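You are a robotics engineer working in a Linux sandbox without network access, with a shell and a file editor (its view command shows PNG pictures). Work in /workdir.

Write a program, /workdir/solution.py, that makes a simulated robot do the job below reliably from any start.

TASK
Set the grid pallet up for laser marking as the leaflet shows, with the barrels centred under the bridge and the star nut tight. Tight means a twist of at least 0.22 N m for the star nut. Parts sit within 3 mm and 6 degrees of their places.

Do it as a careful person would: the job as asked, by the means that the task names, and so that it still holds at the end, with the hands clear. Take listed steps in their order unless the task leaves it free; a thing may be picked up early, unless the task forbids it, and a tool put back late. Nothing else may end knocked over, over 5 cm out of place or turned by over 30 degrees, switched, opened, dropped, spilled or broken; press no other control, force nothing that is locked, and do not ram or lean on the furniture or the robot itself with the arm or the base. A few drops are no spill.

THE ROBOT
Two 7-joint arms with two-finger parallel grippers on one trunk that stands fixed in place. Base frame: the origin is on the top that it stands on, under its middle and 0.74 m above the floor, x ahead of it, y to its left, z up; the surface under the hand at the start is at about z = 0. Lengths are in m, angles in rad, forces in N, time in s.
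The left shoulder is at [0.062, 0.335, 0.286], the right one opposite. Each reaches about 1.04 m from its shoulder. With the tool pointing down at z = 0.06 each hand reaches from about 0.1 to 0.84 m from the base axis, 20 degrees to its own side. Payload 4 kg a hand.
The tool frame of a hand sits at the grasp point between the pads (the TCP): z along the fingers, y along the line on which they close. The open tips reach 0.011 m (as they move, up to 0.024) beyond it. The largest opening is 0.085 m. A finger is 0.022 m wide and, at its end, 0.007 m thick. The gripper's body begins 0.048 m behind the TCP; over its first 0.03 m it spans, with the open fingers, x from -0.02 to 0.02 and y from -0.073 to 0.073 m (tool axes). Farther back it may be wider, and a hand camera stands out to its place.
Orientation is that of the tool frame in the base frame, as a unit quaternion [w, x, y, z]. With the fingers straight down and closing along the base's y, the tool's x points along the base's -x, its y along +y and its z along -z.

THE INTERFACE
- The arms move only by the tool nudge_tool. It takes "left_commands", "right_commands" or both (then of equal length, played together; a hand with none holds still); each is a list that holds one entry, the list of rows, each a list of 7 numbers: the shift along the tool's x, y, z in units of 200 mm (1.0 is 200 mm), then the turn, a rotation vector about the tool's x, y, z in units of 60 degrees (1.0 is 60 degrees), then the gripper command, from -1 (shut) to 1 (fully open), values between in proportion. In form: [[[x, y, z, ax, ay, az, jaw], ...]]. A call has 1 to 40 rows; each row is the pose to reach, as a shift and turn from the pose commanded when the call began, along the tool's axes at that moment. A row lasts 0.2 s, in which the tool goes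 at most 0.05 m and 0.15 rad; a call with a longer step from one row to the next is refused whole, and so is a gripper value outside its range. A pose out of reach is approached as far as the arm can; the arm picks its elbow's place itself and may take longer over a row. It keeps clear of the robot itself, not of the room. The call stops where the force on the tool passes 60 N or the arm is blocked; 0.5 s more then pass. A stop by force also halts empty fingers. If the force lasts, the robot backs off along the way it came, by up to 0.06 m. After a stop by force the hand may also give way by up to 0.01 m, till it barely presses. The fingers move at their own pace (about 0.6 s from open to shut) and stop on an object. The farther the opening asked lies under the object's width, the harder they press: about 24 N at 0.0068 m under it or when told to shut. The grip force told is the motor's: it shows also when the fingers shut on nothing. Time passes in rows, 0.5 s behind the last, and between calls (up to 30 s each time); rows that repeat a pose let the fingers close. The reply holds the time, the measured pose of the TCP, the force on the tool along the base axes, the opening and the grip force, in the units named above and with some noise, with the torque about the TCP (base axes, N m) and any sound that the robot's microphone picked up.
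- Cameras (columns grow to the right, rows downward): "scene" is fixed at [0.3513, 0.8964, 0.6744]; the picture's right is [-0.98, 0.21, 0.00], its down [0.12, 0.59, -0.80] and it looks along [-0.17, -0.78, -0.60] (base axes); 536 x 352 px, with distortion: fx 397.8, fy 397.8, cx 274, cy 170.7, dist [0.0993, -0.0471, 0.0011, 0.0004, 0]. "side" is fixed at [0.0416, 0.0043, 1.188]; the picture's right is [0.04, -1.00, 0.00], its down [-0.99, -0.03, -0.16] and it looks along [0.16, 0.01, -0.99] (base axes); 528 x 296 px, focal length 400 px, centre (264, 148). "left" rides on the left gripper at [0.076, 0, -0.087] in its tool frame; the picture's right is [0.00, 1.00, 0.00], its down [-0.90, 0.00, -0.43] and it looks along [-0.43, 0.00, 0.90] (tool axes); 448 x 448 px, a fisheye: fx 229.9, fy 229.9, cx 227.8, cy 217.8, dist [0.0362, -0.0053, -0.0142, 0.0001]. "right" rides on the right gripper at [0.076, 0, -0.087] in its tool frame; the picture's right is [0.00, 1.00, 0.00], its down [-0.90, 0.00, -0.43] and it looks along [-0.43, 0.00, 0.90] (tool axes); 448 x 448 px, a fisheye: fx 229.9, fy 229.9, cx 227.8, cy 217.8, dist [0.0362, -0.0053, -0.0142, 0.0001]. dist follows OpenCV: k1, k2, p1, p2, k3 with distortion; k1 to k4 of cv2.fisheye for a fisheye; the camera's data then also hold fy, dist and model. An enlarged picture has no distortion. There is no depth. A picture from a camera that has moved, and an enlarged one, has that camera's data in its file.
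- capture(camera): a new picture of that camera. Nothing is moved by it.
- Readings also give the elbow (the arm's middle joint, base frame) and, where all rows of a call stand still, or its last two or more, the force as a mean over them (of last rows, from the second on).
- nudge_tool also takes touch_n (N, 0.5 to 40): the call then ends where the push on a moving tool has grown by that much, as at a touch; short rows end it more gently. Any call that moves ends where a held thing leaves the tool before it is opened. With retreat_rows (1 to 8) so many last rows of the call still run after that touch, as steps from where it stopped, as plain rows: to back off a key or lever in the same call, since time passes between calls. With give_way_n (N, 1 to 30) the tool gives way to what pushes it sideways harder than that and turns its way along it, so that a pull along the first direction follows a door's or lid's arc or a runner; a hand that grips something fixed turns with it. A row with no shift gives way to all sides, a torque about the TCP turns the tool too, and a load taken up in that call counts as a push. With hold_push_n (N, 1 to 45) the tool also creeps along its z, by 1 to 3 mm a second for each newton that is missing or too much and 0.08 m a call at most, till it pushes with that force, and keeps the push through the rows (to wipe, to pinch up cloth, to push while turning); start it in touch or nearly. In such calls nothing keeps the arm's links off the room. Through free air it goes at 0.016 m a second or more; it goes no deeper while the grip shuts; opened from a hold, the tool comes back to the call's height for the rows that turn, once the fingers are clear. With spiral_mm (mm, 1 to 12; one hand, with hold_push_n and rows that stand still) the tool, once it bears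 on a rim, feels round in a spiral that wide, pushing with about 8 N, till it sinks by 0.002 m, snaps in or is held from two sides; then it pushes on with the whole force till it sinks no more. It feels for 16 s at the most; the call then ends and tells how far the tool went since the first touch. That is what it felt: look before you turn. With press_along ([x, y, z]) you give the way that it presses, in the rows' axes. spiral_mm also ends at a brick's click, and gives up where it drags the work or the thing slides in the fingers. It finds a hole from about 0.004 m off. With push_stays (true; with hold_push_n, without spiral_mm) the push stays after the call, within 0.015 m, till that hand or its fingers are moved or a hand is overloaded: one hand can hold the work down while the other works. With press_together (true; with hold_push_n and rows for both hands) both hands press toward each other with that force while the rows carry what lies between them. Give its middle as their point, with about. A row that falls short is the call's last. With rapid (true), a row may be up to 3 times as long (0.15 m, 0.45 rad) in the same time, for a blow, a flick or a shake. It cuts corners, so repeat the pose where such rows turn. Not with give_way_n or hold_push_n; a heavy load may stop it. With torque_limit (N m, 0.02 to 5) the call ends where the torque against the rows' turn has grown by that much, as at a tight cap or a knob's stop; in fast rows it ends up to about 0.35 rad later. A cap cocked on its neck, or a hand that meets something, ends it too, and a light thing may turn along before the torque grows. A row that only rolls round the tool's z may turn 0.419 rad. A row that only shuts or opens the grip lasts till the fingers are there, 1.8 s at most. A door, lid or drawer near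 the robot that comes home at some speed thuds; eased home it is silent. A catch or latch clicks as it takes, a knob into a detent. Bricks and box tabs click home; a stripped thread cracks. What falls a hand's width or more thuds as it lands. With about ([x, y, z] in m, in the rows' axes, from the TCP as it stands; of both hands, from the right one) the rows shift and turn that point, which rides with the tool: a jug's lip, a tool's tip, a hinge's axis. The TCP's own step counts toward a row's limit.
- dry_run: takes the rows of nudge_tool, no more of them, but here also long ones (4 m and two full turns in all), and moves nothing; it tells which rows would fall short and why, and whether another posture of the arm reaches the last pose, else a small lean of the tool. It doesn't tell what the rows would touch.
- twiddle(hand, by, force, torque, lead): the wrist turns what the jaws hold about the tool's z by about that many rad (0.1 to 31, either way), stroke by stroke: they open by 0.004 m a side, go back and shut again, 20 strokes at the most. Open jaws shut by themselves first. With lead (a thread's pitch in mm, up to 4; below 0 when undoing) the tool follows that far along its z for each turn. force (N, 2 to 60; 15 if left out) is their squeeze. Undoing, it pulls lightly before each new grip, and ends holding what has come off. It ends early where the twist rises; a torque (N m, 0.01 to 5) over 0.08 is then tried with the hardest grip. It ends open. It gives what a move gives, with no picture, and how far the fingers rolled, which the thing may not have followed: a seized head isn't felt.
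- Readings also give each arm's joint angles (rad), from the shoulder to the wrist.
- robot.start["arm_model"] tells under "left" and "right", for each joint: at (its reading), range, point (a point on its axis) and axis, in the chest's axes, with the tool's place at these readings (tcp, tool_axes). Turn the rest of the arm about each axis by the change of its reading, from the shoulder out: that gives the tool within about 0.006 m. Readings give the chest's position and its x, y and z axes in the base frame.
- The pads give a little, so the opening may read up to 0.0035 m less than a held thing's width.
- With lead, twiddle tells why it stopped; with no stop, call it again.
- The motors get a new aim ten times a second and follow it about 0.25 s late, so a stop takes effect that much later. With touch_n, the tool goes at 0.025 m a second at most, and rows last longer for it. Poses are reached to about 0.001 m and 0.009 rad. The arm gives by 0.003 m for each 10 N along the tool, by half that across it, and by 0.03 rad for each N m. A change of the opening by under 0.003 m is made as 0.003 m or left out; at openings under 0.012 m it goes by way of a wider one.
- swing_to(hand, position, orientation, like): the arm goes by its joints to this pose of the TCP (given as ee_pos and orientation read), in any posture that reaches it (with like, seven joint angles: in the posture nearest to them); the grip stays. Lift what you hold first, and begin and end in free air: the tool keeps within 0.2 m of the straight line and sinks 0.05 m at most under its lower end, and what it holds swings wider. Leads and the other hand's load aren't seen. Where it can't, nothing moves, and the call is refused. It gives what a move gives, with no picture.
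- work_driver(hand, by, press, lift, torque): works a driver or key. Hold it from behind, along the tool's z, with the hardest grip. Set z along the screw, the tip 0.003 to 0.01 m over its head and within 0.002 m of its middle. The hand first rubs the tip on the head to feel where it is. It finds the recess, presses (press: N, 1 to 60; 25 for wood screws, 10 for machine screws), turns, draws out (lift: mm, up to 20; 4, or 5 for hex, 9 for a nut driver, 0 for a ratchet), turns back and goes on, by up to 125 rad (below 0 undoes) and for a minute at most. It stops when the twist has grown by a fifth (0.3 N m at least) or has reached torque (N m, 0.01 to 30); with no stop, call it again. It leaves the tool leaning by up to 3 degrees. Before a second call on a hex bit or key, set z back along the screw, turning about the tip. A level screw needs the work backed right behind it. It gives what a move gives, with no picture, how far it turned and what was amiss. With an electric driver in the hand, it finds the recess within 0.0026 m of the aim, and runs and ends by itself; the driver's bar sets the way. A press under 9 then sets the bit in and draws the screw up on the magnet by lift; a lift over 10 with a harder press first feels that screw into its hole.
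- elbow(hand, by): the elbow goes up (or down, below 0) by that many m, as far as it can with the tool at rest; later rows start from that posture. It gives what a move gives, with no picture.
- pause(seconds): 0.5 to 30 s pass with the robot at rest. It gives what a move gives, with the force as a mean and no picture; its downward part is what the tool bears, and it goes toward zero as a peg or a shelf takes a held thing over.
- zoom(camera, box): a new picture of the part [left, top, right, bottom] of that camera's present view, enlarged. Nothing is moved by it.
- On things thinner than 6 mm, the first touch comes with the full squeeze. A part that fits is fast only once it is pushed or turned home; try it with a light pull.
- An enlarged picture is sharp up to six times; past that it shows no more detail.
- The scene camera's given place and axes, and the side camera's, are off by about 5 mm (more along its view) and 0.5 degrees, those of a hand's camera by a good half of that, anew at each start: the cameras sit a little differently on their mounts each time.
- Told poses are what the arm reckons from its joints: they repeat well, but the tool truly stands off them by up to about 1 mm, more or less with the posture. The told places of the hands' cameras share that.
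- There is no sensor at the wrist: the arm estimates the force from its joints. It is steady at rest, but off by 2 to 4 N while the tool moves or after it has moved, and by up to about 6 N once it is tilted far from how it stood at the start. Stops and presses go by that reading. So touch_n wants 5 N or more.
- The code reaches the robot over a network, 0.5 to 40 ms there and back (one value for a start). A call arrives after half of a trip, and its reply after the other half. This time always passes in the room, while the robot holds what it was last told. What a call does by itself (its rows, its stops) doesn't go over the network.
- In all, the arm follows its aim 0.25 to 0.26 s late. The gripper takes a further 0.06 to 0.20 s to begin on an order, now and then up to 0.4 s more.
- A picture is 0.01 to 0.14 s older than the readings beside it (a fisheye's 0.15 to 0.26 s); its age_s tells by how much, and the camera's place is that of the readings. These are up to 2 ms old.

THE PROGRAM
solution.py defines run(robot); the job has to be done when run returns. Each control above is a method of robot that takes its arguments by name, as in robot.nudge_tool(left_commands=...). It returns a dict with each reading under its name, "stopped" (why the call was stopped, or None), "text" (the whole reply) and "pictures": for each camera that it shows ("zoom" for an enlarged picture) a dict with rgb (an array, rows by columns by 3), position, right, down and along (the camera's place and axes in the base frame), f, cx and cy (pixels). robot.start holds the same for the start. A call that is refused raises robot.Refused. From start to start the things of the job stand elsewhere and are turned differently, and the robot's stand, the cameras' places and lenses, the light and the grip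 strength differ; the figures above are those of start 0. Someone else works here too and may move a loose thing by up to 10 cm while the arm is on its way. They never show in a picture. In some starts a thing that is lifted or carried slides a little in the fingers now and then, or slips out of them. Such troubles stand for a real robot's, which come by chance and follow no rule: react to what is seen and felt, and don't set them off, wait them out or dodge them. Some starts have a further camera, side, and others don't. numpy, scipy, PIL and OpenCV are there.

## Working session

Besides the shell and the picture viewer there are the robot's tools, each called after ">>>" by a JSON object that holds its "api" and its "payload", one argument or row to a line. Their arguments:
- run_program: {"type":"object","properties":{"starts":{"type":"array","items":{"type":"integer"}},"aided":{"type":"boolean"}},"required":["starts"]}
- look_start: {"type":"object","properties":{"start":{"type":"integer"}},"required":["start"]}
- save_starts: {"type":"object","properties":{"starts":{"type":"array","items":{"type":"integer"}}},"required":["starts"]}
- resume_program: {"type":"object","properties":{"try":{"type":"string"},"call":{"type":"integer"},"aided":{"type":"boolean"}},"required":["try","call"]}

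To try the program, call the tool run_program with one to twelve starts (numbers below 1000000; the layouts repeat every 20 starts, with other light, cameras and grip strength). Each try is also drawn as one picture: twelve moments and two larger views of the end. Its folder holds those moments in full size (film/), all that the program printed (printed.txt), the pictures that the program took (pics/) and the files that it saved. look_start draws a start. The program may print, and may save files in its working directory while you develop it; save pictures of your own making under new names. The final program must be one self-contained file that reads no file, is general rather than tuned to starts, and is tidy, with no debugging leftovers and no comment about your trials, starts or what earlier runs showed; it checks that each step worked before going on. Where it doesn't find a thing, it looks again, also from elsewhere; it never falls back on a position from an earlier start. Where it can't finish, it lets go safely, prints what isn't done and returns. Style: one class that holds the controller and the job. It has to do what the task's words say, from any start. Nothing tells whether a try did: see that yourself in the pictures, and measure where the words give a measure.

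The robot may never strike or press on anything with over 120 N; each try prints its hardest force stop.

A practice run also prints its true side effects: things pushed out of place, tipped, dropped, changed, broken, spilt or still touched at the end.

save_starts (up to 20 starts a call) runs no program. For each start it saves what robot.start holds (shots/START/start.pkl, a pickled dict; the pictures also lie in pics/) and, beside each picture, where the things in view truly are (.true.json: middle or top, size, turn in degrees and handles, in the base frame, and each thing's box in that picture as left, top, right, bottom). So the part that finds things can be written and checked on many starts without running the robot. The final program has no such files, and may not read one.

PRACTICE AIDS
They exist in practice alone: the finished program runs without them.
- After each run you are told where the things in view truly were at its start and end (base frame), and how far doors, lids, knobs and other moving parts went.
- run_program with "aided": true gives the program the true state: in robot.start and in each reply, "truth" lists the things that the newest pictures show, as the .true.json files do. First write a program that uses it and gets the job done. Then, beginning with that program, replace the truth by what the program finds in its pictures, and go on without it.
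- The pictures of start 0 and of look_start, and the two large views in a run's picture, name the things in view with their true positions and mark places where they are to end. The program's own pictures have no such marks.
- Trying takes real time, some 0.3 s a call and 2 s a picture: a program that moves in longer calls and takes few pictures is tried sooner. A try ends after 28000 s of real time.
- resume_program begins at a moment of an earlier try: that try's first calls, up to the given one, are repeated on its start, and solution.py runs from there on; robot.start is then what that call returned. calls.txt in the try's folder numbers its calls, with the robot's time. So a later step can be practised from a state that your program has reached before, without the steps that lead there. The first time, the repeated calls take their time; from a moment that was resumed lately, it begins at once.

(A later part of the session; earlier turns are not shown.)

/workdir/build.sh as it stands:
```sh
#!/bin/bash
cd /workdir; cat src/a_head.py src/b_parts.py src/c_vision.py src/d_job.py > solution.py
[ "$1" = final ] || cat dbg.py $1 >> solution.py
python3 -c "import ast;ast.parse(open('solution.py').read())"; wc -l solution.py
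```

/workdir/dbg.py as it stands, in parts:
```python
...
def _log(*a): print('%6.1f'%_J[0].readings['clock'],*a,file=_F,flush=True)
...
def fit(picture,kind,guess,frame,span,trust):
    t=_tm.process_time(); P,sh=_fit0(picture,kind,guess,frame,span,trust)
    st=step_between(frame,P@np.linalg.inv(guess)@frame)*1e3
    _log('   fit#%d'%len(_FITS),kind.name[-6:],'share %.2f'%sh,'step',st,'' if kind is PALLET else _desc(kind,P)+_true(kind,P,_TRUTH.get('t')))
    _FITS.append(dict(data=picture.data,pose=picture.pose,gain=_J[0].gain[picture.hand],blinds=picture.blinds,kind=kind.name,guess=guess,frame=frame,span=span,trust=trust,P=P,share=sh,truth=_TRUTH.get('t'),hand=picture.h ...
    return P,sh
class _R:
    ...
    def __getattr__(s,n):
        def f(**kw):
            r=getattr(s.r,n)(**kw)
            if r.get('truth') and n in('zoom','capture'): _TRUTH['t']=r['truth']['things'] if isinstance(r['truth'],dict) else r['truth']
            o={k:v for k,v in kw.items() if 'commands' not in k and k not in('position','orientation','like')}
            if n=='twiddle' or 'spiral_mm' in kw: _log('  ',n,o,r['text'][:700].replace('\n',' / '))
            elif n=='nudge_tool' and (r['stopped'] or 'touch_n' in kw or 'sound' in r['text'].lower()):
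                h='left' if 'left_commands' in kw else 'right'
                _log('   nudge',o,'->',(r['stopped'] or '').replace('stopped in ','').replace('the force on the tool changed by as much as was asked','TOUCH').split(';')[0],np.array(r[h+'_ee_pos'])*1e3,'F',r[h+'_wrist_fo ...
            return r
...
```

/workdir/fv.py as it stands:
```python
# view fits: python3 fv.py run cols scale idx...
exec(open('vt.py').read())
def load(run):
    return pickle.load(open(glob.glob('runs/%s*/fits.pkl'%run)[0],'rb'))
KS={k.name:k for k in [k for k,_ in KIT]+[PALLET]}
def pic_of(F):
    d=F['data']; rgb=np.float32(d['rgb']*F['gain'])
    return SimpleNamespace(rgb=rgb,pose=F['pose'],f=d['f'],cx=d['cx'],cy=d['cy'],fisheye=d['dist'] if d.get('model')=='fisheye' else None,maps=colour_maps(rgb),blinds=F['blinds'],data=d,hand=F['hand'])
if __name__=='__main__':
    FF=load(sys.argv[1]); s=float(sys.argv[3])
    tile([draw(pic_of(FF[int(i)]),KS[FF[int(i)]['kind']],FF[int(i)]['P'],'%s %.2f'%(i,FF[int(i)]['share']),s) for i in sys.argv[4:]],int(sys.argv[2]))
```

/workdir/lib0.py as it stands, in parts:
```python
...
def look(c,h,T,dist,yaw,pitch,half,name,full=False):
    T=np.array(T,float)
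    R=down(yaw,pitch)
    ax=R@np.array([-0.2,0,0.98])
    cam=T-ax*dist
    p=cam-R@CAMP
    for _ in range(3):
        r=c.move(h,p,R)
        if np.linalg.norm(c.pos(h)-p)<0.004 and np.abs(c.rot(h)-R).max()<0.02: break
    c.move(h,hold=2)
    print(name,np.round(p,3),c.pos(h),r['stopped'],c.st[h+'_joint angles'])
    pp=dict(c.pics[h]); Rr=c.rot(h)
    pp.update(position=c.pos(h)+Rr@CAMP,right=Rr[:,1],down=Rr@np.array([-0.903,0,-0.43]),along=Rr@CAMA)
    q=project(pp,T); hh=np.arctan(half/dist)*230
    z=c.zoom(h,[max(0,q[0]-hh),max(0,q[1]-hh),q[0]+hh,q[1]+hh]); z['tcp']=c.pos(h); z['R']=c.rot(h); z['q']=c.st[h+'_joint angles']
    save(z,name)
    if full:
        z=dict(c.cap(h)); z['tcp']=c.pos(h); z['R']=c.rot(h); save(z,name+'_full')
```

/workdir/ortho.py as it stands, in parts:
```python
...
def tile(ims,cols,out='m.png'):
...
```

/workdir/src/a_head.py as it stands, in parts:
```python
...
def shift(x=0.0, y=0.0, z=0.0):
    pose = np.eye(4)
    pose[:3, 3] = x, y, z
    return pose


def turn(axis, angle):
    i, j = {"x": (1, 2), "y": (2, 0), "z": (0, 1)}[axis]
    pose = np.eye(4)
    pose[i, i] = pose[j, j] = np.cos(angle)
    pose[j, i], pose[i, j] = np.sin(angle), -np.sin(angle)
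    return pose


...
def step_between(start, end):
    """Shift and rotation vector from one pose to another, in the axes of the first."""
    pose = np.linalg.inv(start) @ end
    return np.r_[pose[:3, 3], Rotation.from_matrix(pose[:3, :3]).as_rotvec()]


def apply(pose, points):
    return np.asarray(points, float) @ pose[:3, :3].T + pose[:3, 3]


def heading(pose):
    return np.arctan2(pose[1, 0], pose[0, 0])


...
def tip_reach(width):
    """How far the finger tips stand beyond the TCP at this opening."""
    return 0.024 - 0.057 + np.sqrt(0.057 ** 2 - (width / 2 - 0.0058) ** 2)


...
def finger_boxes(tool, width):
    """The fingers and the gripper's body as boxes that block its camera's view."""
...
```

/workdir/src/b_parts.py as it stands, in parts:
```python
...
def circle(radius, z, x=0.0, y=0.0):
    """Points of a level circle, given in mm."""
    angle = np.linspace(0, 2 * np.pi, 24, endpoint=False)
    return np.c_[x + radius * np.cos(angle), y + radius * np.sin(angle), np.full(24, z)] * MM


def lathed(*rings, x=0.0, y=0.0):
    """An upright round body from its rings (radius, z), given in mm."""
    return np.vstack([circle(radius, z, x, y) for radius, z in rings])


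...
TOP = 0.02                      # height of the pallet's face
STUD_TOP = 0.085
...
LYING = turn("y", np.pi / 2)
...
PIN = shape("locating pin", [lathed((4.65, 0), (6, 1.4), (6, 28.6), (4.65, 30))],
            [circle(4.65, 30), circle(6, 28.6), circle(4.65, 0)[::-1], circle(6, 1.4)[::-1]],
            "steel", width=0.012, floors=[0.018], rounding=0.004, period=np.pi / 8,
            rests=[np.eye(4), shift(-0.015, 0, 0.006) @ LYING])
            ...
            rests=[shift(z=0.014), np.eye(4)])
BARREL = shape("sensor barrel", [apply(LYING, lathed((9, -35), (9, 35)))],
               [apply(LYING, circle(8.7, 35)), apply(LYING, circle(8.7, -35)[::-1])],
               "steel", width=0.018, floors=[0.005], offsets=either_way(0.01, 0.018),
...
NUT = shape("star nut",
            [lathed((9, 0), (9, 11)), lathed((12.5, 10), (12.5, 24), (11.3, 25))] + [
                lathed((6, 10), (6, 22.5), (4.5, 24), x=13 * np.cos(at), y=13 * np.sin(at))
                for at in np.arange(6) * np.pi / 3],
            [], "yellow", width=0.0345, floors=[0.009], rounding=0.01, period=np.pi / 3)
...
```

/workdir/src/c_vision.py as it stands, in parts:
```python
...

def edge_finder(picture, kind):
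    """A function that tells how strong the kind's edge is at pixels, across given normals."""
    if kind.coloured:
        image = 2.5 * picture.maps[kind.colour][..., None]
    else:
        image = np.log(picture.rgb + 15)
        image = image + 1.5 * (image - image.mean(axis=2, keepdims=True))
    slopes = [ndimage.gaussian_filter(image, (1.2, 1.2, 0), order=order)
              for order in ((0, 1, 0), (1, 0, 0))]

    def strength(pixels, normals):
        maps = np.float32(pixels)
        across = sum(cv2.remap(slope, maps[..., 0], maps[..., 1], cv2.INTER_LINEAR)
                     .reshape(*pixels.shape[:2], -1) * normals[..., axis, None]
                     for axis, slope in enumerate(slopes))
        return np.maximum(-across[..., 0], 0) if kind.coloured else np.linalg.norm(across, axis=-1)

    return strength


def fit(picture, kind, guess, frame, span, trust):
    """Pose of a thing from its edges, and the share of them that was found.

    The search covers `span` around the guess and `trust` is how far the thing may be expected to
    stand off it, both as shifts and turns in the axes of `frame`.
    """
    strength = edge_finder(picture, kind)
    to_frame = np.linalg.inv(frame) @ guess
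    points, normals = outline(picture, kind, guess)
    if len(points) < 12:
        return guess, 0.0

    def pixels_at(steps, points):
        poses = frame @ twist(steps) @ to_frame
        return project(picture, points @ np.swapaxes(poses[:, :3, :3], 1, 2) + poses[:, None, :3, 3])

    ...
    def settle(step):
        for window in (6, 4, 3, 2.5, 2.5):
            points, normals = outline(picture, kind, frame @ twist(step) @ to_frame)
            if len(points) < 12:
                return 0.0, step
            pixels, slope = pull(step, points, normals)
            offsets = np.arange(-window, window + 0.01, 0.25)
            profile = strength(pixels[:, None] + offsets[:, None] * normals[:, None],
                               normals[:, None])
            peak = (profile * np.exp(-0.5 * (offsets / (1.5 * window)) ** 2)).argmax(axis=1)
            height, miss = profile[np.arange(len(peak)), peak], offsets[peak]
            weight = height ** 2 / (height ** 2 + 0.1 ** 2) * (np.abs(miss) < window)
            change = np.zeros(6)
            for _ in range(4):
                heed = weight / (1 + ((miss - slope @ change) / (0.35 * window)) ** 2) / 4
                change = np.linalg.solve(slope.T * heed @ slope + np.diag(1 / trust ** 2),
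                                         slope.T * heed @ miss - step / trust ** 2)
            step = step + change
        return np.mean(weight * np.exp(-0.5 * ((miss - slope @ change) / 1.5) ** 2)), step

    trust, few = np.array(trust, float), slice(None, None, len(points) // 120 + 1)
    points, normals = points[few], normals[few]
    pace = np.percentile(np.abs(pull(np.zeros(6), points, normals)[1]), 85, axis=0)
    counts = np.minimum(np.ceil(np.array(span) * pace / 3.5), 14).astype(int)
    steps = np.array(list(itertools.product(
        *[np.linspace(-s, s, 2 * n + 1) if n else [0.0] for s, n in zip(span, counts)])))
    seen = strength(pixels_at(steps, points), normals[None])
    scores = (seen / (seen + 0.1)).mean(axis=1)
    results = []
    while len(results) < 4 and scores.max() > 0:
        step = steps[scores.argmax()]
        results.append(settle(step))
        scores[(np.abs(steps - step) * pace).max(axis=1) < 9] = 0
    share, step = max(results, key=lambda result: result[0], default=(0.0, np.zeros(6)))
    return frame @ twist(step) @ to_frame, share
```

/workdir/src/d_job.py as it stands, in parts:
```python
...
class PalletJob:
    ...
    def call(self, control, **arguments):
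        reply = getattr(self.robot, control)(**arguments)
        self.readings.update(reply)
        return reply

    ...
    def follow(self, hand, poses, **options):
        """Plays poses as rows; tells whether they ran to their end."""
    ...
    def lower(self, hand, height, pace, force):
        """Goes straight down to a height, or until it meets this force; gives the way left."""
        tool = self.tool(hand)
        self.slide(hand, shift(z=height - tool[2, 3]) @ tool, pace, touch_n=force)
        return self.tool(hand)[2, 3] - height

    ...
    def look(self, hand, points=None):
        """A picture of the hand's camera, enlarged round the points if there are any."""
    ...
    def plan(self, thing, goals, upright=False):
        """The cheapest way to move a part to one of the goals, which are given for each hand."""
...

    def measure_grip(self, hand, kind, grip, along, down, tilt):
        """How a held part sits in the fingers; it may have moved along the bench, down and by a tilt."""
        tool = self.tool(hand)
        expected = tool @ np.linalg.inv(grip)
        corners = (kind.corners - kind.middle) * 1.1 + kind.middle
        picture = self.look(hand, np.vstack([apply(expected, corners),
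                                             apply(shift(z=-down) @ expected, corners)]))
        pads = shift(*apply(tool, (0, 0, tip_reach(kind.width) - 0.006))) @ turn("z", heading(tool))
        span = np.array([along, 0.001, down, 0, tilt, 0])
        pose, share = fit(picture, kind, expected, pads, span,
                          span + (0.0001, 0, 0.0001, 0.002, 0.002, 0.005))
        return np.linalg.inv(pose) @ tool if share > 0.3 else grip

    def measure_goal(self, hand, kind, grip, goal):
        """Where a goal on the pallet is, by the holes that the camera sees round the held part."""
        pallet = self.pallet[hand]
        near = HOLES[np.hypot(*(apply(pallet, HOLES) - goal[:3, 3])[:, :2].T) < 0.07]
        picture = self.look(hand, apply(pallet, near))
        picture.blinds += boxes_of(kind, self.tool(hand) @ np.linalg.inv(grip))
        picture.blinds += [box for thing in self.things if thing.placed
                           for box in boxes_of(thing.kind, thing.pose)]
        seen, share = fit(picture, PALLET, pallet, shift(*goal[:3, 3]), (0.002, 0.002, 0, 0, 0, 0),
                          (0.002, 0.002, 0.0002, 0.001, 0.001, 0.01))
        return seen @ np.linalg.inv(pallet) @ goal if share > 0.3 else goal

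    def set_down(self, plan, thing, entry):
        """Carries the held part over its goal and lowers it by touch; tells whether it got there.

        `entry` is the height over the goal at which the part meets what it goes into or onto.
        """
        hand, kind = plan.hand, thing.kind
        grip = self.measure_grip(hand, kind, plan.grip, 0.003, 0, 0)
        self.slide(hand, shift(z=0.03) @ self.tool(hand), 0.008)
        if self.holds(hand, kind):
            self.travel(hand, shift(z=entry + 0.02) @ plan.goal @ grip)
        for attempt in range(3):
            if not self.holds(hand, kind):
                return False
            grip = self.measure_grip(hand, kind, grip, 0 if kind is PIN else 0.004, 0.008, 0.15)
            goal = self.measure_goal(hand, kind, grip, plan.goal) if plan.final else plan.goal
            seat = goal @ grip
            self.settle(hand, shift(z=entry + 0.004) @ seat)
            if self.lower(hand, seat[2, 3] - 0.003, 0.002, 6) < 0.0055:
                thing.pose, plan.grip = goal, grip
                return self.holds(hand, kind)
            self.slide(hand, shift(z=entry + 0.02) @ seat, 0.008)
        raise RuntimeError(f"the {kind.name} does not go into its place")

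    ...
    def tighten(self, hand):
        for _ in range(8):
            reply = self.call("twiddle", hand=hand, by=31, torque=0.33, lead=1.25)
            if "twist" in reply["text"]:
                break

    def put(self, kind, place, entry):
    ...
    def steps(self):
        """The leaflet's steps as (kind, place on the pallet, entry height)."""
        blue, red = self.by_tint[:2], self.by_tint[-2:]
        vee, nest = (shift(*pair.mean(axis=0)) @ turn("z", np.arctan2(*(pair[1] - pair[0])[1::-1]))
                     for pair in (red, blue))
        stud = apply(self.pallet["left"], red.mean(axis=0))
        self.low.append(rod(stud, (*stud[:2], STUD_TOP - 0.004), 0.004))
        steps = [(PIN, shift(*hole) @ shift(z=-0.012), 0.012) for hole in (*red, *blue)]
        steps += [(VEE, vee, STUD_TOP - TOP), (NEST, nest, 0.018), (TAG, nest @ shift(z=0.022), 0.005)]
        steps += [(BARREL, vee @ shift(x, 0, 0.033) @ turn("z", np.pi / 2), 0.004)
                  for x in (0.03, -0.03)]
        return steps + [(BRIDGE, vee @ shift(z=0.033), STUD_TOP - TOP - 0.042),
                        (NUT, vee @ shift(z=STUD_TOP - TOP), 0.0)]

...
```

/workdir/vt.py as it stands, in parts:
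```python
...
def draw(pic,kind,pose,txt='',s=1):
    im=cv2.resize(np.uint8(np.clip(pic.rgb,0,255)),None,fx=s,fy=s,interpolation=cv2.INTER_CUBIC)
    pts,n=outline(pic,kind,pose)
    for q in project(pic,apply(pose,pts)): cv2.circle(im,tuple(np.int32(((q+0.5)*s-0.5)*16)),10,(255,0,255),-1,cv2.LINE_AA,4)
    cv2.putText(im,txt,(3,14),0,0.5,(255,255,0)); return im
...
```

```bash
cd /workdir && grep twiddle runs/013_start5/log.txt | head -3 | cut -c1-900; grep -n twiddle runs/013_start5/calls.txt | head -3; python3 fv.py 013_start5 4 0.9 44 45 47 50 61 62 64 55
```

```text
 502.6    twiddle {'hand': 'right', 'by': 31, 'torque': 0.33, 'lead': 1.25} clock: 568.1 / left_ee_pos: [0.1955, 0.5963, 0.3019] / left_orientation: [-0.002, 0.852, 0.523, 0.001] / left_wrist_force: [-1.2, 0.0, -1.4] / left_mean force: [-1.23, 0.11, -1.41] / left_torque: [0.01, -0.32, 0.11] / left_width: 0.0809 / left_finger_force: 0.2 / left_joint angles: [-0.492, -0.024, 0.602, 1.899, 0.017, 1.258, -0.012] / left_elbow: [0.0511, 0.3319, 0.7069] / right_ee_pos: [0.394, -0.0399, 0.1198] / right_orientation: [-0.063, -0.09, 0.994, -0.02] / right_wrist_force: [1.3, 0.2, -0.5] / right_mean force: [1.11, 0.46, 0.05] / right_torque: [0.14, 0.14, 0.04] / right_width: 0.0517 / right_finger_force: 0.1 / right_joint angles: [1.25, 0.77, 0.941, 1.688, -0.656, 1.183, -3.06] / right_elbow: [0.1609, -0.051, 0.5839
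 568.1    twiddle {'hand': 'right', 'by': 31, 'torque': 0.33, 'lead': 1.25} clock: 593.7 / left_ee_pos: [0.1955, 0.5963, 0.3019] / left_orientation: [-0.002, 0.852, 0.523, 0.001] / left_wrist_force: [-1.3, 0.1, -1.5] / left_mean force: [-1.27, 0.13, -1.44] / left_torque: [0.0, -0.33, 0.11] / left_width: 0.0809 / left_finger_force: 0.0 / left_joint angles: [-0.492, -0.024, 0.602, 1.899, 0.017, 1.258, -0.012] / left_elbow: [0.0511, 0.3319, 0.7069] / right_ee_pos: [0.3953, -0.0376, 0.1258] / right_orientation: [0.033, 0.988, -0.14, -0.05] / right_wrist_force: [1.0, -0.9, -0.1] / right_mean force: [1.45, -0.29, 0.67] / right_torque: [0.14, 0.17, -0.11] / right_width: 0.0 / right_finger_force: 24.6 / right_joint angles: [0.829, 0.604, 0.208, 1.663, -0.168, 1.011, -0.833] / right_elbow: [0.2259, -0.1571, 0.
 593.7    twiddle {'hand': 'right', 'by': 31, 'torque': 0.33, 'lead': 1.25} clock: 595.8 / left_ee_pos: [0.1955, 0.5963, 0.3019] / left_orientation: [-0.002, 0.852, 0.523, 0.001] / left_wrist_force: [-1.3, 0.2, -1.5] / left_mean force: [-1.28, 0.13, -1.46] / left_torque: [-0.02, -0.33, 0.1] / left_width: 0.0809 / left_finger_force: 0.1 / left_joint angles: [-0.492, -0.024, 0.602, 1.899, 0.017, 1.258, -0.012] / left_elbow: [0.0511, 0.3319, 0.7069] / right_ee_pos: [0.3953, -0.0375, 0.1258] / right_orientation: [0.033, 0.988, -0.14, -0.05] / right_wrist_force: [1.2, -0.8, -0.2] / right_mean force: [1.16, -0.82, -0.15] / right_torque: [0.14, 0.17, -0.11] / right_width: 0.0 / right_finger_force: 24.9 / right_joint angles: [0.829, 0.604, 0.208, 1.663, -0.168, 1.011, -0.833] / right_elbow: [0.2259, -0.1571, 
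353:353 568.1 s twiddle
354:354 593.7 s twiddle
355:355 595.8 s twiddle
```

View /workdir/m.png

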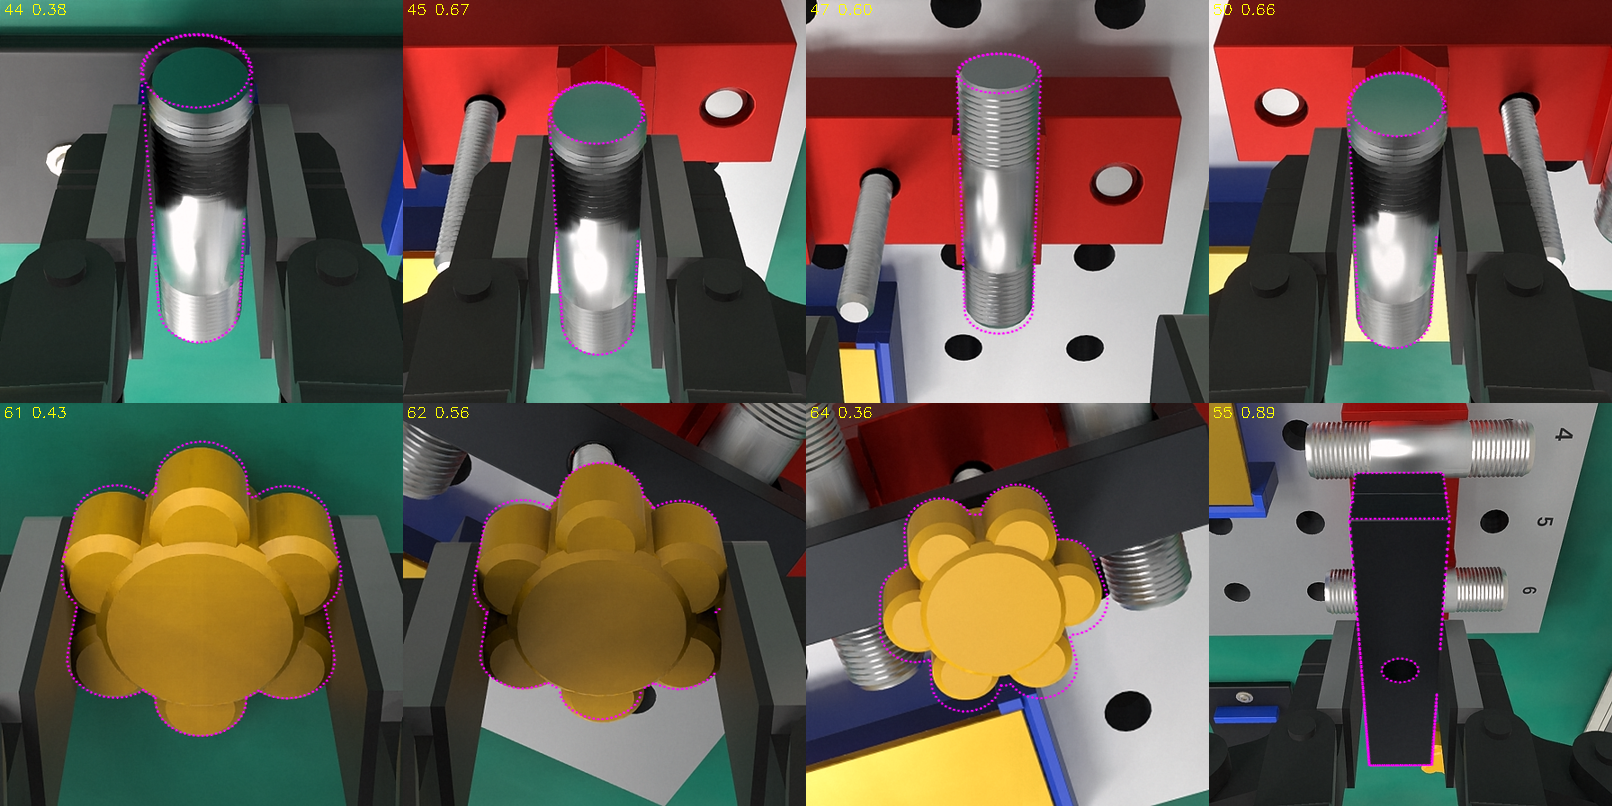

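```bash
cd /workdir && python3 - <<'E'
s=open('src/b_parts.py').read()
s=s.replace('''[apply(LYING, lathed((9, -35), (9, 35)))],
               [apply(LYING, circle(8.7, 35)), apply(LYING, circle(8.7, -35)[::-1])],''','''[apply(LYING, lathed((8, -35), (9, -34), (9, 34), (8, 35)))],
               [apply(LYING, circle(8, 35)), apply(LYING, circle(8, -35)[::-1])],''')
s=s.replace('''                lathed((6, 10), (6, 22.5), (4.5, 24), x=13 * np.cos(at), y=13 * np.sin(at))
''','''                lathed((4.6, 10), (6, 11.4), (6, 22.6), (4.6, 24),
                       x=13 * np.cos(at), y=13 * np.sin(at))
''')
open('src/b_parts.py','w').write(s)
E
cat > rf.py <<'E'
# refit: python3 rf.py run idx...
exec(open('fv.py').read().split("if __name__")[0])
FF=load(sys.argv[1]); ims=[]
for i in sys.argv[2:]:
    F=FF[int(i)]; p=pic_of(F); k=KS[F['kind']]
    for span,trust in (((.004,.001,.004,0,.1,0),(.01,.002,.01,.002,.2,.005)),(F['span'],F['trust'])):
        P,sh=fit(p,k,F['guess'],F['frame'],span,trust)
        t=min([t for t in F['truth'] if t['name']==k.name],key=lambda t:np.linalg.norm(apply(P,k.middle)-t['centre']))
        print(i,k.name[-6:],'%.2f'%sh,step_between(F['frame'],P@np.linalg.inv(F['guess'])@F['frame'])*1e3,(apply(P,k.middle)-t['centre'])*1e3)
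    ims.append(draw(p,k,P,i))
tile(ims,4)
E
python3 rf.py 013_start5 44 49 61 58 45 50 54 55 29 34 39
```

```text
44 barrel 0.74 [ 0.08 -2.19 -0.61 -0.04 -0.89  6.32] [-0.74 -1.51 -0.15]
44 barrel 0.68 [ 0.62 -2.17 -0.05 -0.08 -1.37  5.12] [-0.2  -1.46  0.4 ]
49 barrel 0.75 [  0.16  -1.68  -0.    -0.02 -12.77  -7.81] [-0.75 -2.09 -0.04]
49 barrel 0.68 [ 0.07 -1.67 -0.02 -0.04 -1.8  -7.01] [-0.89 -2.09  0.13]
61 ar nut 0.67 [  1.56  -0.51   0.57  -0.13 -34.91   0.06] [ 0.91 -1.16 -0.07]
61 ar nut 0.62 [ 1.16 -0.51 -0.03 -0.18 -0.81  0.07] [ 1.07 -1.62 -0.68]
58 ar nut 0.72 [ 0.32 -1.57  0.19 -0.02 74.12  8.78] [ 0.68 -1.49 -0.31]
58 ar nut 0.90 [ 0.6  -1.64 -0.01  0.04  0.11 39.6 ] [ 0.96 -1.56 -0.51]
45 barrel 0.78 [-2.1  -0.87 -0.03 -0.02 -6.81 -3.31] [-0.38 -1.64 -0.59]
45 barrel 0.78 [-2.06 -0.87  0.01 -0.03 -6.98 -3.29] [-0.34 -1.63 -0.56]
50 barrel 0.75 [  1.54  -0.26   0.87  -0.01 -16.03  -3.78] [ 0.   -1.71 -0.57]
50 barrel 0.74 [  1.58  -0.25   0.91  -0.02 -16.17  -3.7 ] [ 0.04 -1.7  -0.52]
54 bridge 0.83 [-0.41 -1.51 -0.42  0.03  7.74  2.71] [-1.24 -1.73 -0.89]
54 bridge 0.81 [-0.07 -1.51 -0.02  0.05  1.75  2.53] [-0.95 -1.97 -0.48]
55 bridge 0.89 [-2.02  0.65 -0.45  0.03  3.28 -0.41] [ 0.76 -2.29 -0.45]
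55 bridge 0.89 [-2.01  0.64 -0.45  0.02  3.25 -0.4 ] [ 0.76 -2.28 -0.44]
29  block 0.80 [-0.49 -2.23 -0.87  0.06 -3.71  3.84] [ 1.91  0.34 -0.94]
29  block 0.79 [-0.43 -2.24 -0.04  0.1   0.53  3.4 ] [ 1.88  0.41 -0.11]
34 e nest 0.67 [ 0.44 -1.25  0.51  0.11  6.13  3.5 ] [ 1.02 -1.47  0.9 ]
34 e nest 0.66 [ 0.36 -1.19  0.02  0.15  0.33  2.8 ] [ 0.93 -1.54  0.4 ]
39 nk tag 0.92 [ -0.08  -0.59   0.43   0.35 -11.12  -1.52] [-0.31  0.11  0.13]
39 nk tag 0.87 [-0.22 -0.55  0.01  0.23 -1.92 -0.53] [-0.27  0.25 -0.29]
```

```bash
cd /workdir && python3 - <<'E'
s=open('src/d_job.py').read()
a=s.index('    def measure_grip'); b=s.index('    def measure_goal')
s=s[:a]+'''    def measure_grip(self, hand, kind, grip, lifted=True):
        """How a held part sits in the fingers; once lifted, it may have slid and tilted in them."""
        tool = self.tool(hand)
        expected = tool @ np.linalg.inv(grip)
        corners = apply(expected, (kind.corners - kind.middle) * 1.1 + kind.middle)
        picture = self.look(hand, np.vstack([corners, corners - (0, 0, 0.008 * lifted)]))
        pads = shift(*apply(tool, (0, 0, tip_reach(kind.width) - 0.006))) @ turn("z", heading(tool))
        span, trust = (0.003, 0.002, 0, 0, 0, 0), (0.003, 0.002, 0.0001, 0.002, 0.002, 0.005)
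        if lifted:
            span, trust = (0.004, 0.001, 0.008, 0, 0.15, 0), (0.0005, 0.001, 0.002, 0.002, 0.015, 0.005)
        pose, share = fit(picture, kind, expected, pads, span, trust)
        return np.linalg.inv(pose) @ tool if share > 0.3 else grip

'''+s[b:]
s=s.replace("self.measure_grip(hand, kind, plan.grip, 0.003, 0, 0)","self.measure_grip(hand, kind, plan.grip, lifted=False)")
s=s.replace("self.measure_grip(hand, kind, grip, 0 if kind is PIN else 0.004, 0.008, 0.15)","self.measure_grip(hand, kind, grip)")
s=s.replace('''            if self.lower(hand, seat[2, 3] - 0.003, 0.002, 6) < 0.0055:
''','''            slack = entry - 0.002 if kind is NUT and plan.final else 0.0025
            if self.lower(hand, seat[2, 3] - 0.003, 0.002, 6) > slack + 0.003 and entry > 0.01:
                tool = self.tool(hand)
                self.follow(hand, [tool] * 2, hold_push_n=10, spiral_mm=4,
                            press_along=(-tool[2, :3]).tolist())
            if self.tool(hand)[2, 3] - seat[2, 3] < slack:
''')
s=s.replace("(NUT, vee @ shift(z=STUD_TOP - TOP), 0.0)","(NUT, vee @ shift(z=0.052), STUD_TOP - TOP - 0.052)")
s=s.replace('''        for _ in range(8):
            reply = self.call("twiddle", hand=hand, by=31, torque=0.33, lead=1.25)
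            if "twist" in reply["text"]:
                break
''','''        for _ in range(3):
            reply = self.call("twiddle", hand=hand, by=31, torque=0.33, lead=1.25)
''')
open('src/d_job.py','w').write(s)
s=open('dbg.py').read()
s=s.replace("""_log('  ',n,o,r['text'][:700].replace('\\n',' / '))""","""h=kw.get('hand') or ('left' if 'left_commands' in kw else 'right'); _log('  ',n,np.array(r[h+'_ee_pos'])*1e3,'F',r[h+'_wrist_force'],'w %.1f'%(r[h+'_width']*1e3),{k:v for k,v in r.items() if not k.startswith(('left_','right_','chest','truth','text','pictures'))},[l for l in r['text'].split('\\n') if not l.startswith(('left_','right_','chest','clock'))])""")
open('dbg.py','w').write(s)
E
./build.sh
```

```text
1104 solution.py
```

>>> {"api": "run_program", "payload": {
  "starts": [1,16],
  "aided": true
}}

```text
start 1: the program ran to its end; ended at 123 s after 58 calls; force stops 0; side effects: mp pin is still touched; picture: runs/014_start1/film.png
truly, at the start (base frame, m): locating pin middle [0.206, 0.264, 0.015], turned -1.0 degrees; locating pin middle [0.143, 0.051, 0.015], turned -96.0 degrees; locating pin middle [0.235, 0.11, 0.015], turned -45.0 degrees; locating pin middle [0.344, 0.23, 0.015], turned -105.0 degrees; sensor barrel middle [0.29, -0.347, 0.018], turned -90.0 degrees; sensor barrel middle [0.29, -0.399, 0.018], turned -90.0 degrees; plate nest middle [0.4, 0.477, 0.013], turned 84.0 degrees; vee block middle [0.478, 0.333, 0.014], turned 25.0 degrees; blank tag middle [0.29, -0.253, 0.016], turned -90.0 degrees; clamp bridge middle [0.21, -0.1, 0.01], turned -99.0 degrees; star nut middle [0.515, -0.38, 0.013], turned 163.0 degrees; leaflet middle [0.606, 0.023, 0.133], turned -84.0 degrees
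truly, at the end (base frame, m): locating pin middle [0.39, 0.02, 0.054], turned 111.0 degrees; locating pin middle [0.143, 0.051, 0.015], turned -96.0 degrees; locating pin middle [0.235, 0.11, 0.015], turned -45.0 degrees; locating pin middle [0.344, 0.23, 0.015], turned -105.0 degrees; sensor barrel middle [0.29, -0.347, 0.018], turned -90.0 degrees; sensor barrel middle [0.29, -0.399, 0.018], turned -90.0 degrees; plate nest middle [0.4, 0.477, 0.013], turned 84.0 degrees; vee block middle [0.478, 0.333, 0.014], turned 25.0 degrees; blank tag middle [0.29, -0.253, 0.016], turned -90.0 degrees; clamp bridge middle [0.21, -0.1, 0.01], turned -99.0 degrees; star nut middle [0.515, -0.38, 0.013], turned 163.0 degrees; leaflet middle [0.606, 0.023, 0.133], turned -84.0 degrees
Traceback (most recent call last):
  File "solution.py", line 1101, in run
    try: j.run()
         ~~~~~^^
  File "solution.py", line 1043, in run
    self.put(*step)
    ~~~~~~~~^^^^^^^
  File "solution.py", line 1089, in f
    t=_tm.process_time(); r=f0(s,*a,**k); after(s,a,k,r,_tm.process_time()-t); return r
                            ~~^^^^^^^^^^
  File "solution.py", line 1012, in put
    if not self.set_down(plan, thing, entry if plan.final else 0.0):
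           ~~~~~~~~~~~~~^^^^^^^^^^^^^^^^^^^^^^^^^^^^^^^^^^^^^^^^^^^
  File "solution.py", line 972, in set_down
    grip = self.measure_grip(hand, kind, grip)
  File "solution.py", line 944, in measure_grip
    pose, share = fit(picture, kind, expected, pads, span, trust)
                  ~~~^^^^^^^^^^^^^^^^^^^^^^^^^^^^^^^^^^^^^^^^^^^^
  File "solution.py", line 1068, in fit
    t=_tm.process_time(); P,sh=_fit0(picture,kind,guess,frame,span,trust)
                               ~~~~~^^^^^^^^^^^^^^^^^^^^^^^^^^^^^^^^^^^^^
  File "solution.py", line 444, in fit
    seen = strength(pixels_at(steps, points), normals[None])
  File "solution.py", line 389, in strength
    across = sum(cv2.remap(slope, maps[..., 0], maps[..., 1], cv2.INTER_LINEAR)
  File "solution.py", line 389, in <genexpr>
    across = sum(cv2.remap(slope, maps[..., 0], maps[..., 1], cv2.INTER_LINEAR)
                 ~~~~~~~~~^^^^^^^^^^^^^^^^^^^^^^^^^^^^^^^^^^^^^^^^^^^^^^^^^^^^^
cv2.error: OpenCV(4.12.0) /io/opencv/modules/imgproc/src/imgwarp.cpp:1713: error: (-215:Assertion failed) dst.cols < SHRT_MAX && dst.rows < SHRT_MAX && src.cols < SHRT_MAX && src.rows < SHRT_MAX in function 'remap'

start 16: the program ran to its end; ended at 123 s after 58 calls; force stops 0; side effects: mp pin is still touched; picture: runs/014_start16/film.png
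truly, at the start (base frame, m): locating pin middle [0.271, 0.218, 0.015], turned -58.0 degrees; locating pin middle [0.192, 0.342, 0.015], turned 131.0 degrees; locating pin middle [0.243, 0.054, 0.015], turned -96.0 degrees; locating pin middle [0.155, 0.119, 0.015], turned 41.0 degrees; sensor barrel middle [0.29, -0.297, 0.018], turned -90.0 degrees; sensor barrel middle [0.29, -0.349, 0.018], turned -90.0 degrees; plate nest middle [0.406, 0.352, 0.013], turned -141.0 degrees; vee block middle [0.574, 0.342, 0.014], turned -70.0 degrees; blank tag middle [0.285, -0.204, 0.016], turned -89.0 degrees; clamp bridge middle [0.418, -0.29, 0.01], turned -148.0 degrees; star nut middle [0.409, -0.104, 0.013], turned -12.0 degrees; leaflet middle [0.614, 0.02, 0.133], turned -90.0 degrees
truly, at the end (base frame, m): locating pin middle [0.271, 0.218, 0.015], turned -58.0 degrees; locating pin middle [0.192, 0.342, 0.015], turned 131.0 degrees; locating pin middle [0.243, 0.054, 0.015], turned -96.0 degrees; locating pin middle [0.391, 0.071, 0.056], turned 153.0 degrees; sensor barrel middle [0.29, -0.297, 0.018], turned -90.0 degrees; sensor barrel middle [0.29, -0.349, 0.018], turned -90.0 degrees; plate nest middle [0.406, 0.352, 0.013], turned -141.0 degrees; vee block middle [0.574, 0.342, 0.014], turned -70.0 degrees; blank tag middle [0.285, -0.204, 0.016], turned -89.0 degrees; clamp bridge middle [0.418, -0.29, 0.01], turned -148.0 degrees; star nut middle [0.409, -0.104, 0.013], turned -12.0 degrees; leaflet middle [0.614, 0.02, 0.133], turned -90.0 degrees
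Traceback (most recent call last):
  File "solution.py", line 1101, in run
    try: j.run()
         ~~~~~^^
  File "solution.py", line 1043, in run
    self.put(*step)
    ~~~~~~~~^^^^^^^
  File "solution.py", line 1089, in f
    t=_tm.process_time(); r=f0(s,*a,**k); after(s,a,k,r,_tm.process_time()-t); return r
                            ~~^^^^^^^^^^
  File "solution.py", line 1012, in put
    if not self.set_down(plan, thing, entry if plan.final else 0.0):
           ~~~~~~~~~~~~~^^^^^^^^^^^^^^^^^^^^^^^^^^^^^^^^^^^^^^^^^^^
  File "solution.py", line 972, in set_down
    grip = self.measure_grip(hand, kind, grip)
  File "solution.py", line 944, in measure_grip
    pose, share = fit(picture, kind, expected, pads, span, trust)
                  ~~~^^^^^^^^^^^^^^^^^^^^^^^^^^^^^^^^^^^^^^^^^^^^
  File "solution.py", line 1068, in fit
    t=_tm.process_time(); P,sh=_fit0(picture,kind,guess,frame,span,trust)
                               ~~~~~^^^^^^^^^^^^^^^^^^^^^^^^^^^^^^^^^^^^^
  File "solution.py", line 444, in fit
    seen = strength(pixels_at(steps, points), normals[None])
  File "solution.py", line 389, in strength
    across = sum(cv2.remap(slope, maps[..., 0], maps[..., 1], cv2.INTER_LINEAR)
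  File "solution.py", line 389, in <genexpr>
    across = sum(cv2.remap(slope, maps[..., 0], maps[..., 1], cv2.INTER_LINEAR)
                 ~~~~~~~~~^^^^^^^^^^^^^^^^^^^^^^^^^^^^^^^^^^^^^^^^^^^^^^^^^^^^^
cv2.error: OpenCV(4.12.0) /io/opencv/modules/imgproc/src/imgwarp.cpp:1713: error: (-215:Assertion failed) dst.cols < SHRT_MAX && dst.rows < SHRT_MAX && src.cols < SHRT_MAX && src.rows < SHRT_MAX in function 'remap'
```

```bash
cd /workdir && python3 - <<'E'
s=open('src/c_vision.py').read()
s=s.replace("def edge_finder(picture, kind):","def edge_finder(picture, kind, blur):")
s=s.replace('''    slopes = [ndimage.gaussian_filter(image, (1.2, 1.2, 0), order=order)
''','''    slopes = [blur / 1.2 * ndimage.gaussian_filter(image, (blur, blur, 0), order=order)
''')
s=s.replace("    strength = edge_finder(picture, kind)\n","    strength = edge_finder(picture, kind, 1.2)\n")
s=s.replace("for window in (6, 4, 3, 2.5, 2.5):","for window in (max(stride, 6), 5, 4, 3, 2.5, 2.5):")
s=s.replace('''    counts = np.minimum(np.ceil(np.array(span) * pace / 3.5), 14).astype(int)
''','''    for stride in np.arange(3.5, 20):       # pixels from one tried pose to the next
        counts = np.round(np.array(span) * pace / stride).astype(int)
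        if np.prod(2 * counts + 1) < 12000:
            break
''')
s=s.replace("    seen = strength(pixels_at(steps, points), normals[None])\n","    seen = edge_finder(picture, kind, stride / 2.5)(pixels_at(steps, points), normals[None])\n")
s=s.replace(".max(axis=1) < 9] = 0",".max(axis=1) < 2.5 * stride] = 0")
open('src/c_vision.py','w').write(s)
E
python3 vt3.py; python3 - <<'E'
exec(open('/workdir/fv.py').read().split("if __name__")[0])
for run,idx in (('011',(7,11,15,19)),('012',(8,12,14,16)),('013_start16',(8,10,12)),('013_start5',(62,45,55))):
  FF=load(run)
  for i in idx:
    F=FF[i]; p=pic_of(F); k=KS[F['kind']]; p.blinds=finger_boxes(F['data']['tool'],F['data']['width']); t0=time.time()
    P,sh=fit(p,k,F['guess'],F['frame'],(0.004, 0.001, 0.008, 0, 0.15, 0), (0.0005, 0.001, 0.002, 0.002, 0.015, 0.005))
    t=min([t for t in F['truth'] if t['name']==k.name],key=lambda t:np.linalg.norm(apply(P,k.middle)-t['centre']))
    print(run,i,k.name[-6:],'%.2f'%sh,step_between(F['frame'],P@np.linalg.inv(F['guess'])@F['frame'])*1e3,(apply(P,k.middle)-t['centre'])*1e3,round(time.time()-t0,1))
E
./build.sh
```

```text
locating pin 31 mean [-0.14  0.26  0.    0.69  0.06] std [0.52 0.54 0.   0.06 0.  ] max [1.5  1.45 0.   0.76 0.06] min share 0.56
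plate nest 10 mean [-0.03  0.27  0.27  0.66  0.16] std [0.61 0.67 0.34 0.09 0.  ] max [1.01 1.6  0.83 0.75 0.17] min share 0.51
vee block 7 mean [-0.42 -0.41  0.04  0.83  0.09] std [0.29 0.31 0.26 0.01 0.  ] max [0.71 0.77 0.42 0.84 0.09] min share 0.8
blank tag 8 mean [-0.27  0.06 -0.13  0.72  0.03] std [0.58 0.53 0.35 0.17 0.  ] max [1.05 1.   0.75 0.9  0.03] min share 0.51
star nut 10 mean [-0.3   0.19  0.23  0.86  0.16] std [0.74 0.69 0.51 0.05 0.01] max [1.26 1.21 0.79 0.92 0.17] min share 0.72
clamp bridge 9 mean [ 0.14 -0.04  0.13  0.83  0.09] std [0.36 0.22 0.38 0.04 0.  ] max [0.49 0.38 0.59 0.88 0.09] min share 0.74
sensor barrel 6 mean [ 0.36 -0.05  0.27  0.79  0.06] std [0.37 0.41 0.16 0.04 0.  ] max [1.15 0.54 0.5  0.83 0.07] min share 0.73
011 7 ng pin 0.49 [  1.07   0.3    0.56  -0.14 -10.97   0.02] [-0.5  -0.64 -1.4 ] 0.1
011 11 ng pin 0.63 [ 0.71  0.86  0.33  2.3  -0.94 -1.83] [1.47 0.02 0.5 ] 0.1
011 15 ng pin 0.59 [-0.03  0.57 -0.5   0.57  4.45 -0.07] [2.22 0.65 1.15] 0.1
011 19 ng pin 0.59 [-0.5  -0.79 -0.9   0.27  6.32 -0.21] [-0.18  0.56  1.26] 0.1
012 8 ng pin 0.53 [  0.86  -1.24  -0.79  -0.83 -34.55  -0.38] [ 0.21 -0.96 -0.94] 0.2
012 12 ng pin 0.54 [ 0.24 -0.87  0.24 -1.01 -2.44 -0.14] [1.54 0.84 1.08] 0.1
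012 14 ng pin 0.34 [-0.23  1.16  4.5  -0.34  4.62  0.02] [ -0.31  -0.5  -13.83] 0.1
012 16 ng pin 0.35 [-0.01 -0.14  2.92 -0.47  8.34  0.04] [ -0.68  -0.15 -11.31] 0.1
013_start16 8 ng pin 0.64 [ 1.26  0.29  1.   -0.92 -2.26 -0.06] [0.26 0.32 0.24] 0.1
013_start16 10 ng pin 0.66 [  1.28   0.42   0.91  -1.31 -31.95  -0.26] [0.26 0.36 0.74] 0.1
013_start16 12 ng pin 0.65 [  1.16  -0.24   1.31  -0.61 -32.63  -0.14] [ 1.05 -0.13  0.48] 0.1
013_start5 62 ar nut 0.63 [  0.28  -1.51  -4.52   0.36 -19.8    6.73] [ 0.07 -2.1  -1.22] 0.2
013_start5 45 barrel 0.74 [ -1.22  -0.87   0.82  -0.01 -13.65  -3.38] [ 0.52 -1.63  0.14] 0.1
013_start5 55 bridge 0.88 [-1.71  0.64 -0.14  0.05  0.31 -0.29] [ 0.77 -1.96 -0.13] 0.1
1107 solution.py
```

>>> {"api": "run_program", "payload": {
  "starts": [1,16],
  "aided": true
}}

```text
start 1: the program ran to its end; ended at 389 s after 234 calls; force stops 0; side effects: mp nest is still touched; picture: runs/015_start1/film.png
truly, at the start (base frame, m): locating pin middle [0.206, 0.264, 0.015], turned -1.0 degrees; locating pin middle [0.143, 0.051, 0.015], turned -96.0 degrees; locating pin middle [0.235, 0.11, 0.015], turned -45.0 degrees; locating pin middle [0.344, 0.23, 0.015], turned -105.0 degrees; sensor barrel middle [0.29, -0.347, 0.018], turned -90.0 degrees; sensor barrel middle [0.29, -0.399, 0.018], turned -90.0 degrees; plate nest middle [0.4, 0.477, 0.013], turned 84.0 degrees; vee block middle [0.478, 0.333, 0.014], turned 25.0 degrees; blank tag middle [0.29, -0.253, 0.016], turned -90.0 degrees; clamp bridge middle [0.21, -0.1, 0.01], turned -99.0 degrees; star nut middle [0.515, -0.38, 0.013], turned 163.0 degrees; leaflet middle [0.606, 0.023, 0.133], turned -84.0 degrees
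truly, at the end (base frame, m): locating pin middle [0.39, 0.02, 0.023], turned 109.0 degrees; locating pin middle [0.323, -0.024, 0.026], turned -29.0 degrees; locating pin middle [0.31, 0.06, 0.023], turned 34.0 degrees; locating pin middle [0.39, -0.1, 0.023], turned -101.0 degrees; sensor barrel middle [0.29, -0.347, 0.018], turned -90.0 degrees; sensor barrel middle [0.29, -0.399, 0.018], turned -90.0 degrees; plate nest middle [0.194, 0.597, 0.281], turned -117.0 degrees; vee block middle [0.389, -0.041, 0.034], turned -90.0 degrees; blank tag middle [0.29, -0.253, 0.016], turned -90.0 degrees; clamp bridge middle [0.21, -0.1, 0.01], turned -99.0 degrees; star nut middle [0.515, -0.38, 0.013], turned 163.0 degrees
Not done: the plate nest does not go into its place

start 16: the program ran to its end; ended at 672 s after 327 calls; force stops 0; side effects: none; picture: runs/015_start16/film.png
truly, at the start (base frame, m): locating pin middle [0.271, 0.218, 0.015], turned -58.0 degrees; locating pin middle [0.192, 0.342, 0.015], turned 131.0 degrees; locating pin middle [0.243, 0.054, 0.015], turned -96.0 degrees; locating pin middle [0.155, 0.119, 0.015], turned 41.0 degrees; sensor barrel middle [0.29, -0.297, 0.018], turned -90.0 degrees; sensor barrel middle [0.29, -0.349, 0.018], turned -90.0 degrees; plate nest middle [0.406, 0.352, 0.013], turned -141.0 degrees; vee block middle [0.574, 0.342, 0.014], turned -70.0 degrees; blank tag middle [0.285, -0.204, 0.016], turned -89.0 degrees; clamp bridge middle [0.418, -0.29, 0.01], turned -148.0 degrees; star nut middle [0.409, -0.104, 0.013], turned -12.0 degrees; leaflet middle [0.614, 0.02, 0.133], turned -90.0 degrees
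truly, at the end (base frame, m): locating pin middle [0.31, 0.11, 0.023], turned 153.0 degrees; locating pin middle [0.39, 0.07, 0.023], turned 153.0 degrees; sensor barrel middle [0.39, -0.021, 0.052], turned 90.0 degrees; sensor barrel middle [0.39, 0.039, 0.052], turned -90.0 degrees; plate nest middle [0.31, 0.069, 0.033], turned -90.0 degrees; vee block middle [0.39, 0.009, 0.034], turned 90.0 degrees; blank tag middle [0.309, 0.069, 0.044], turned -90.0 degrees; clamp bridge middle [0.391, 0.01, 0.061], turned -90.0 degrees; star nut middle [0.39, 0.01, 0.083], turned 164.0 degrees
```

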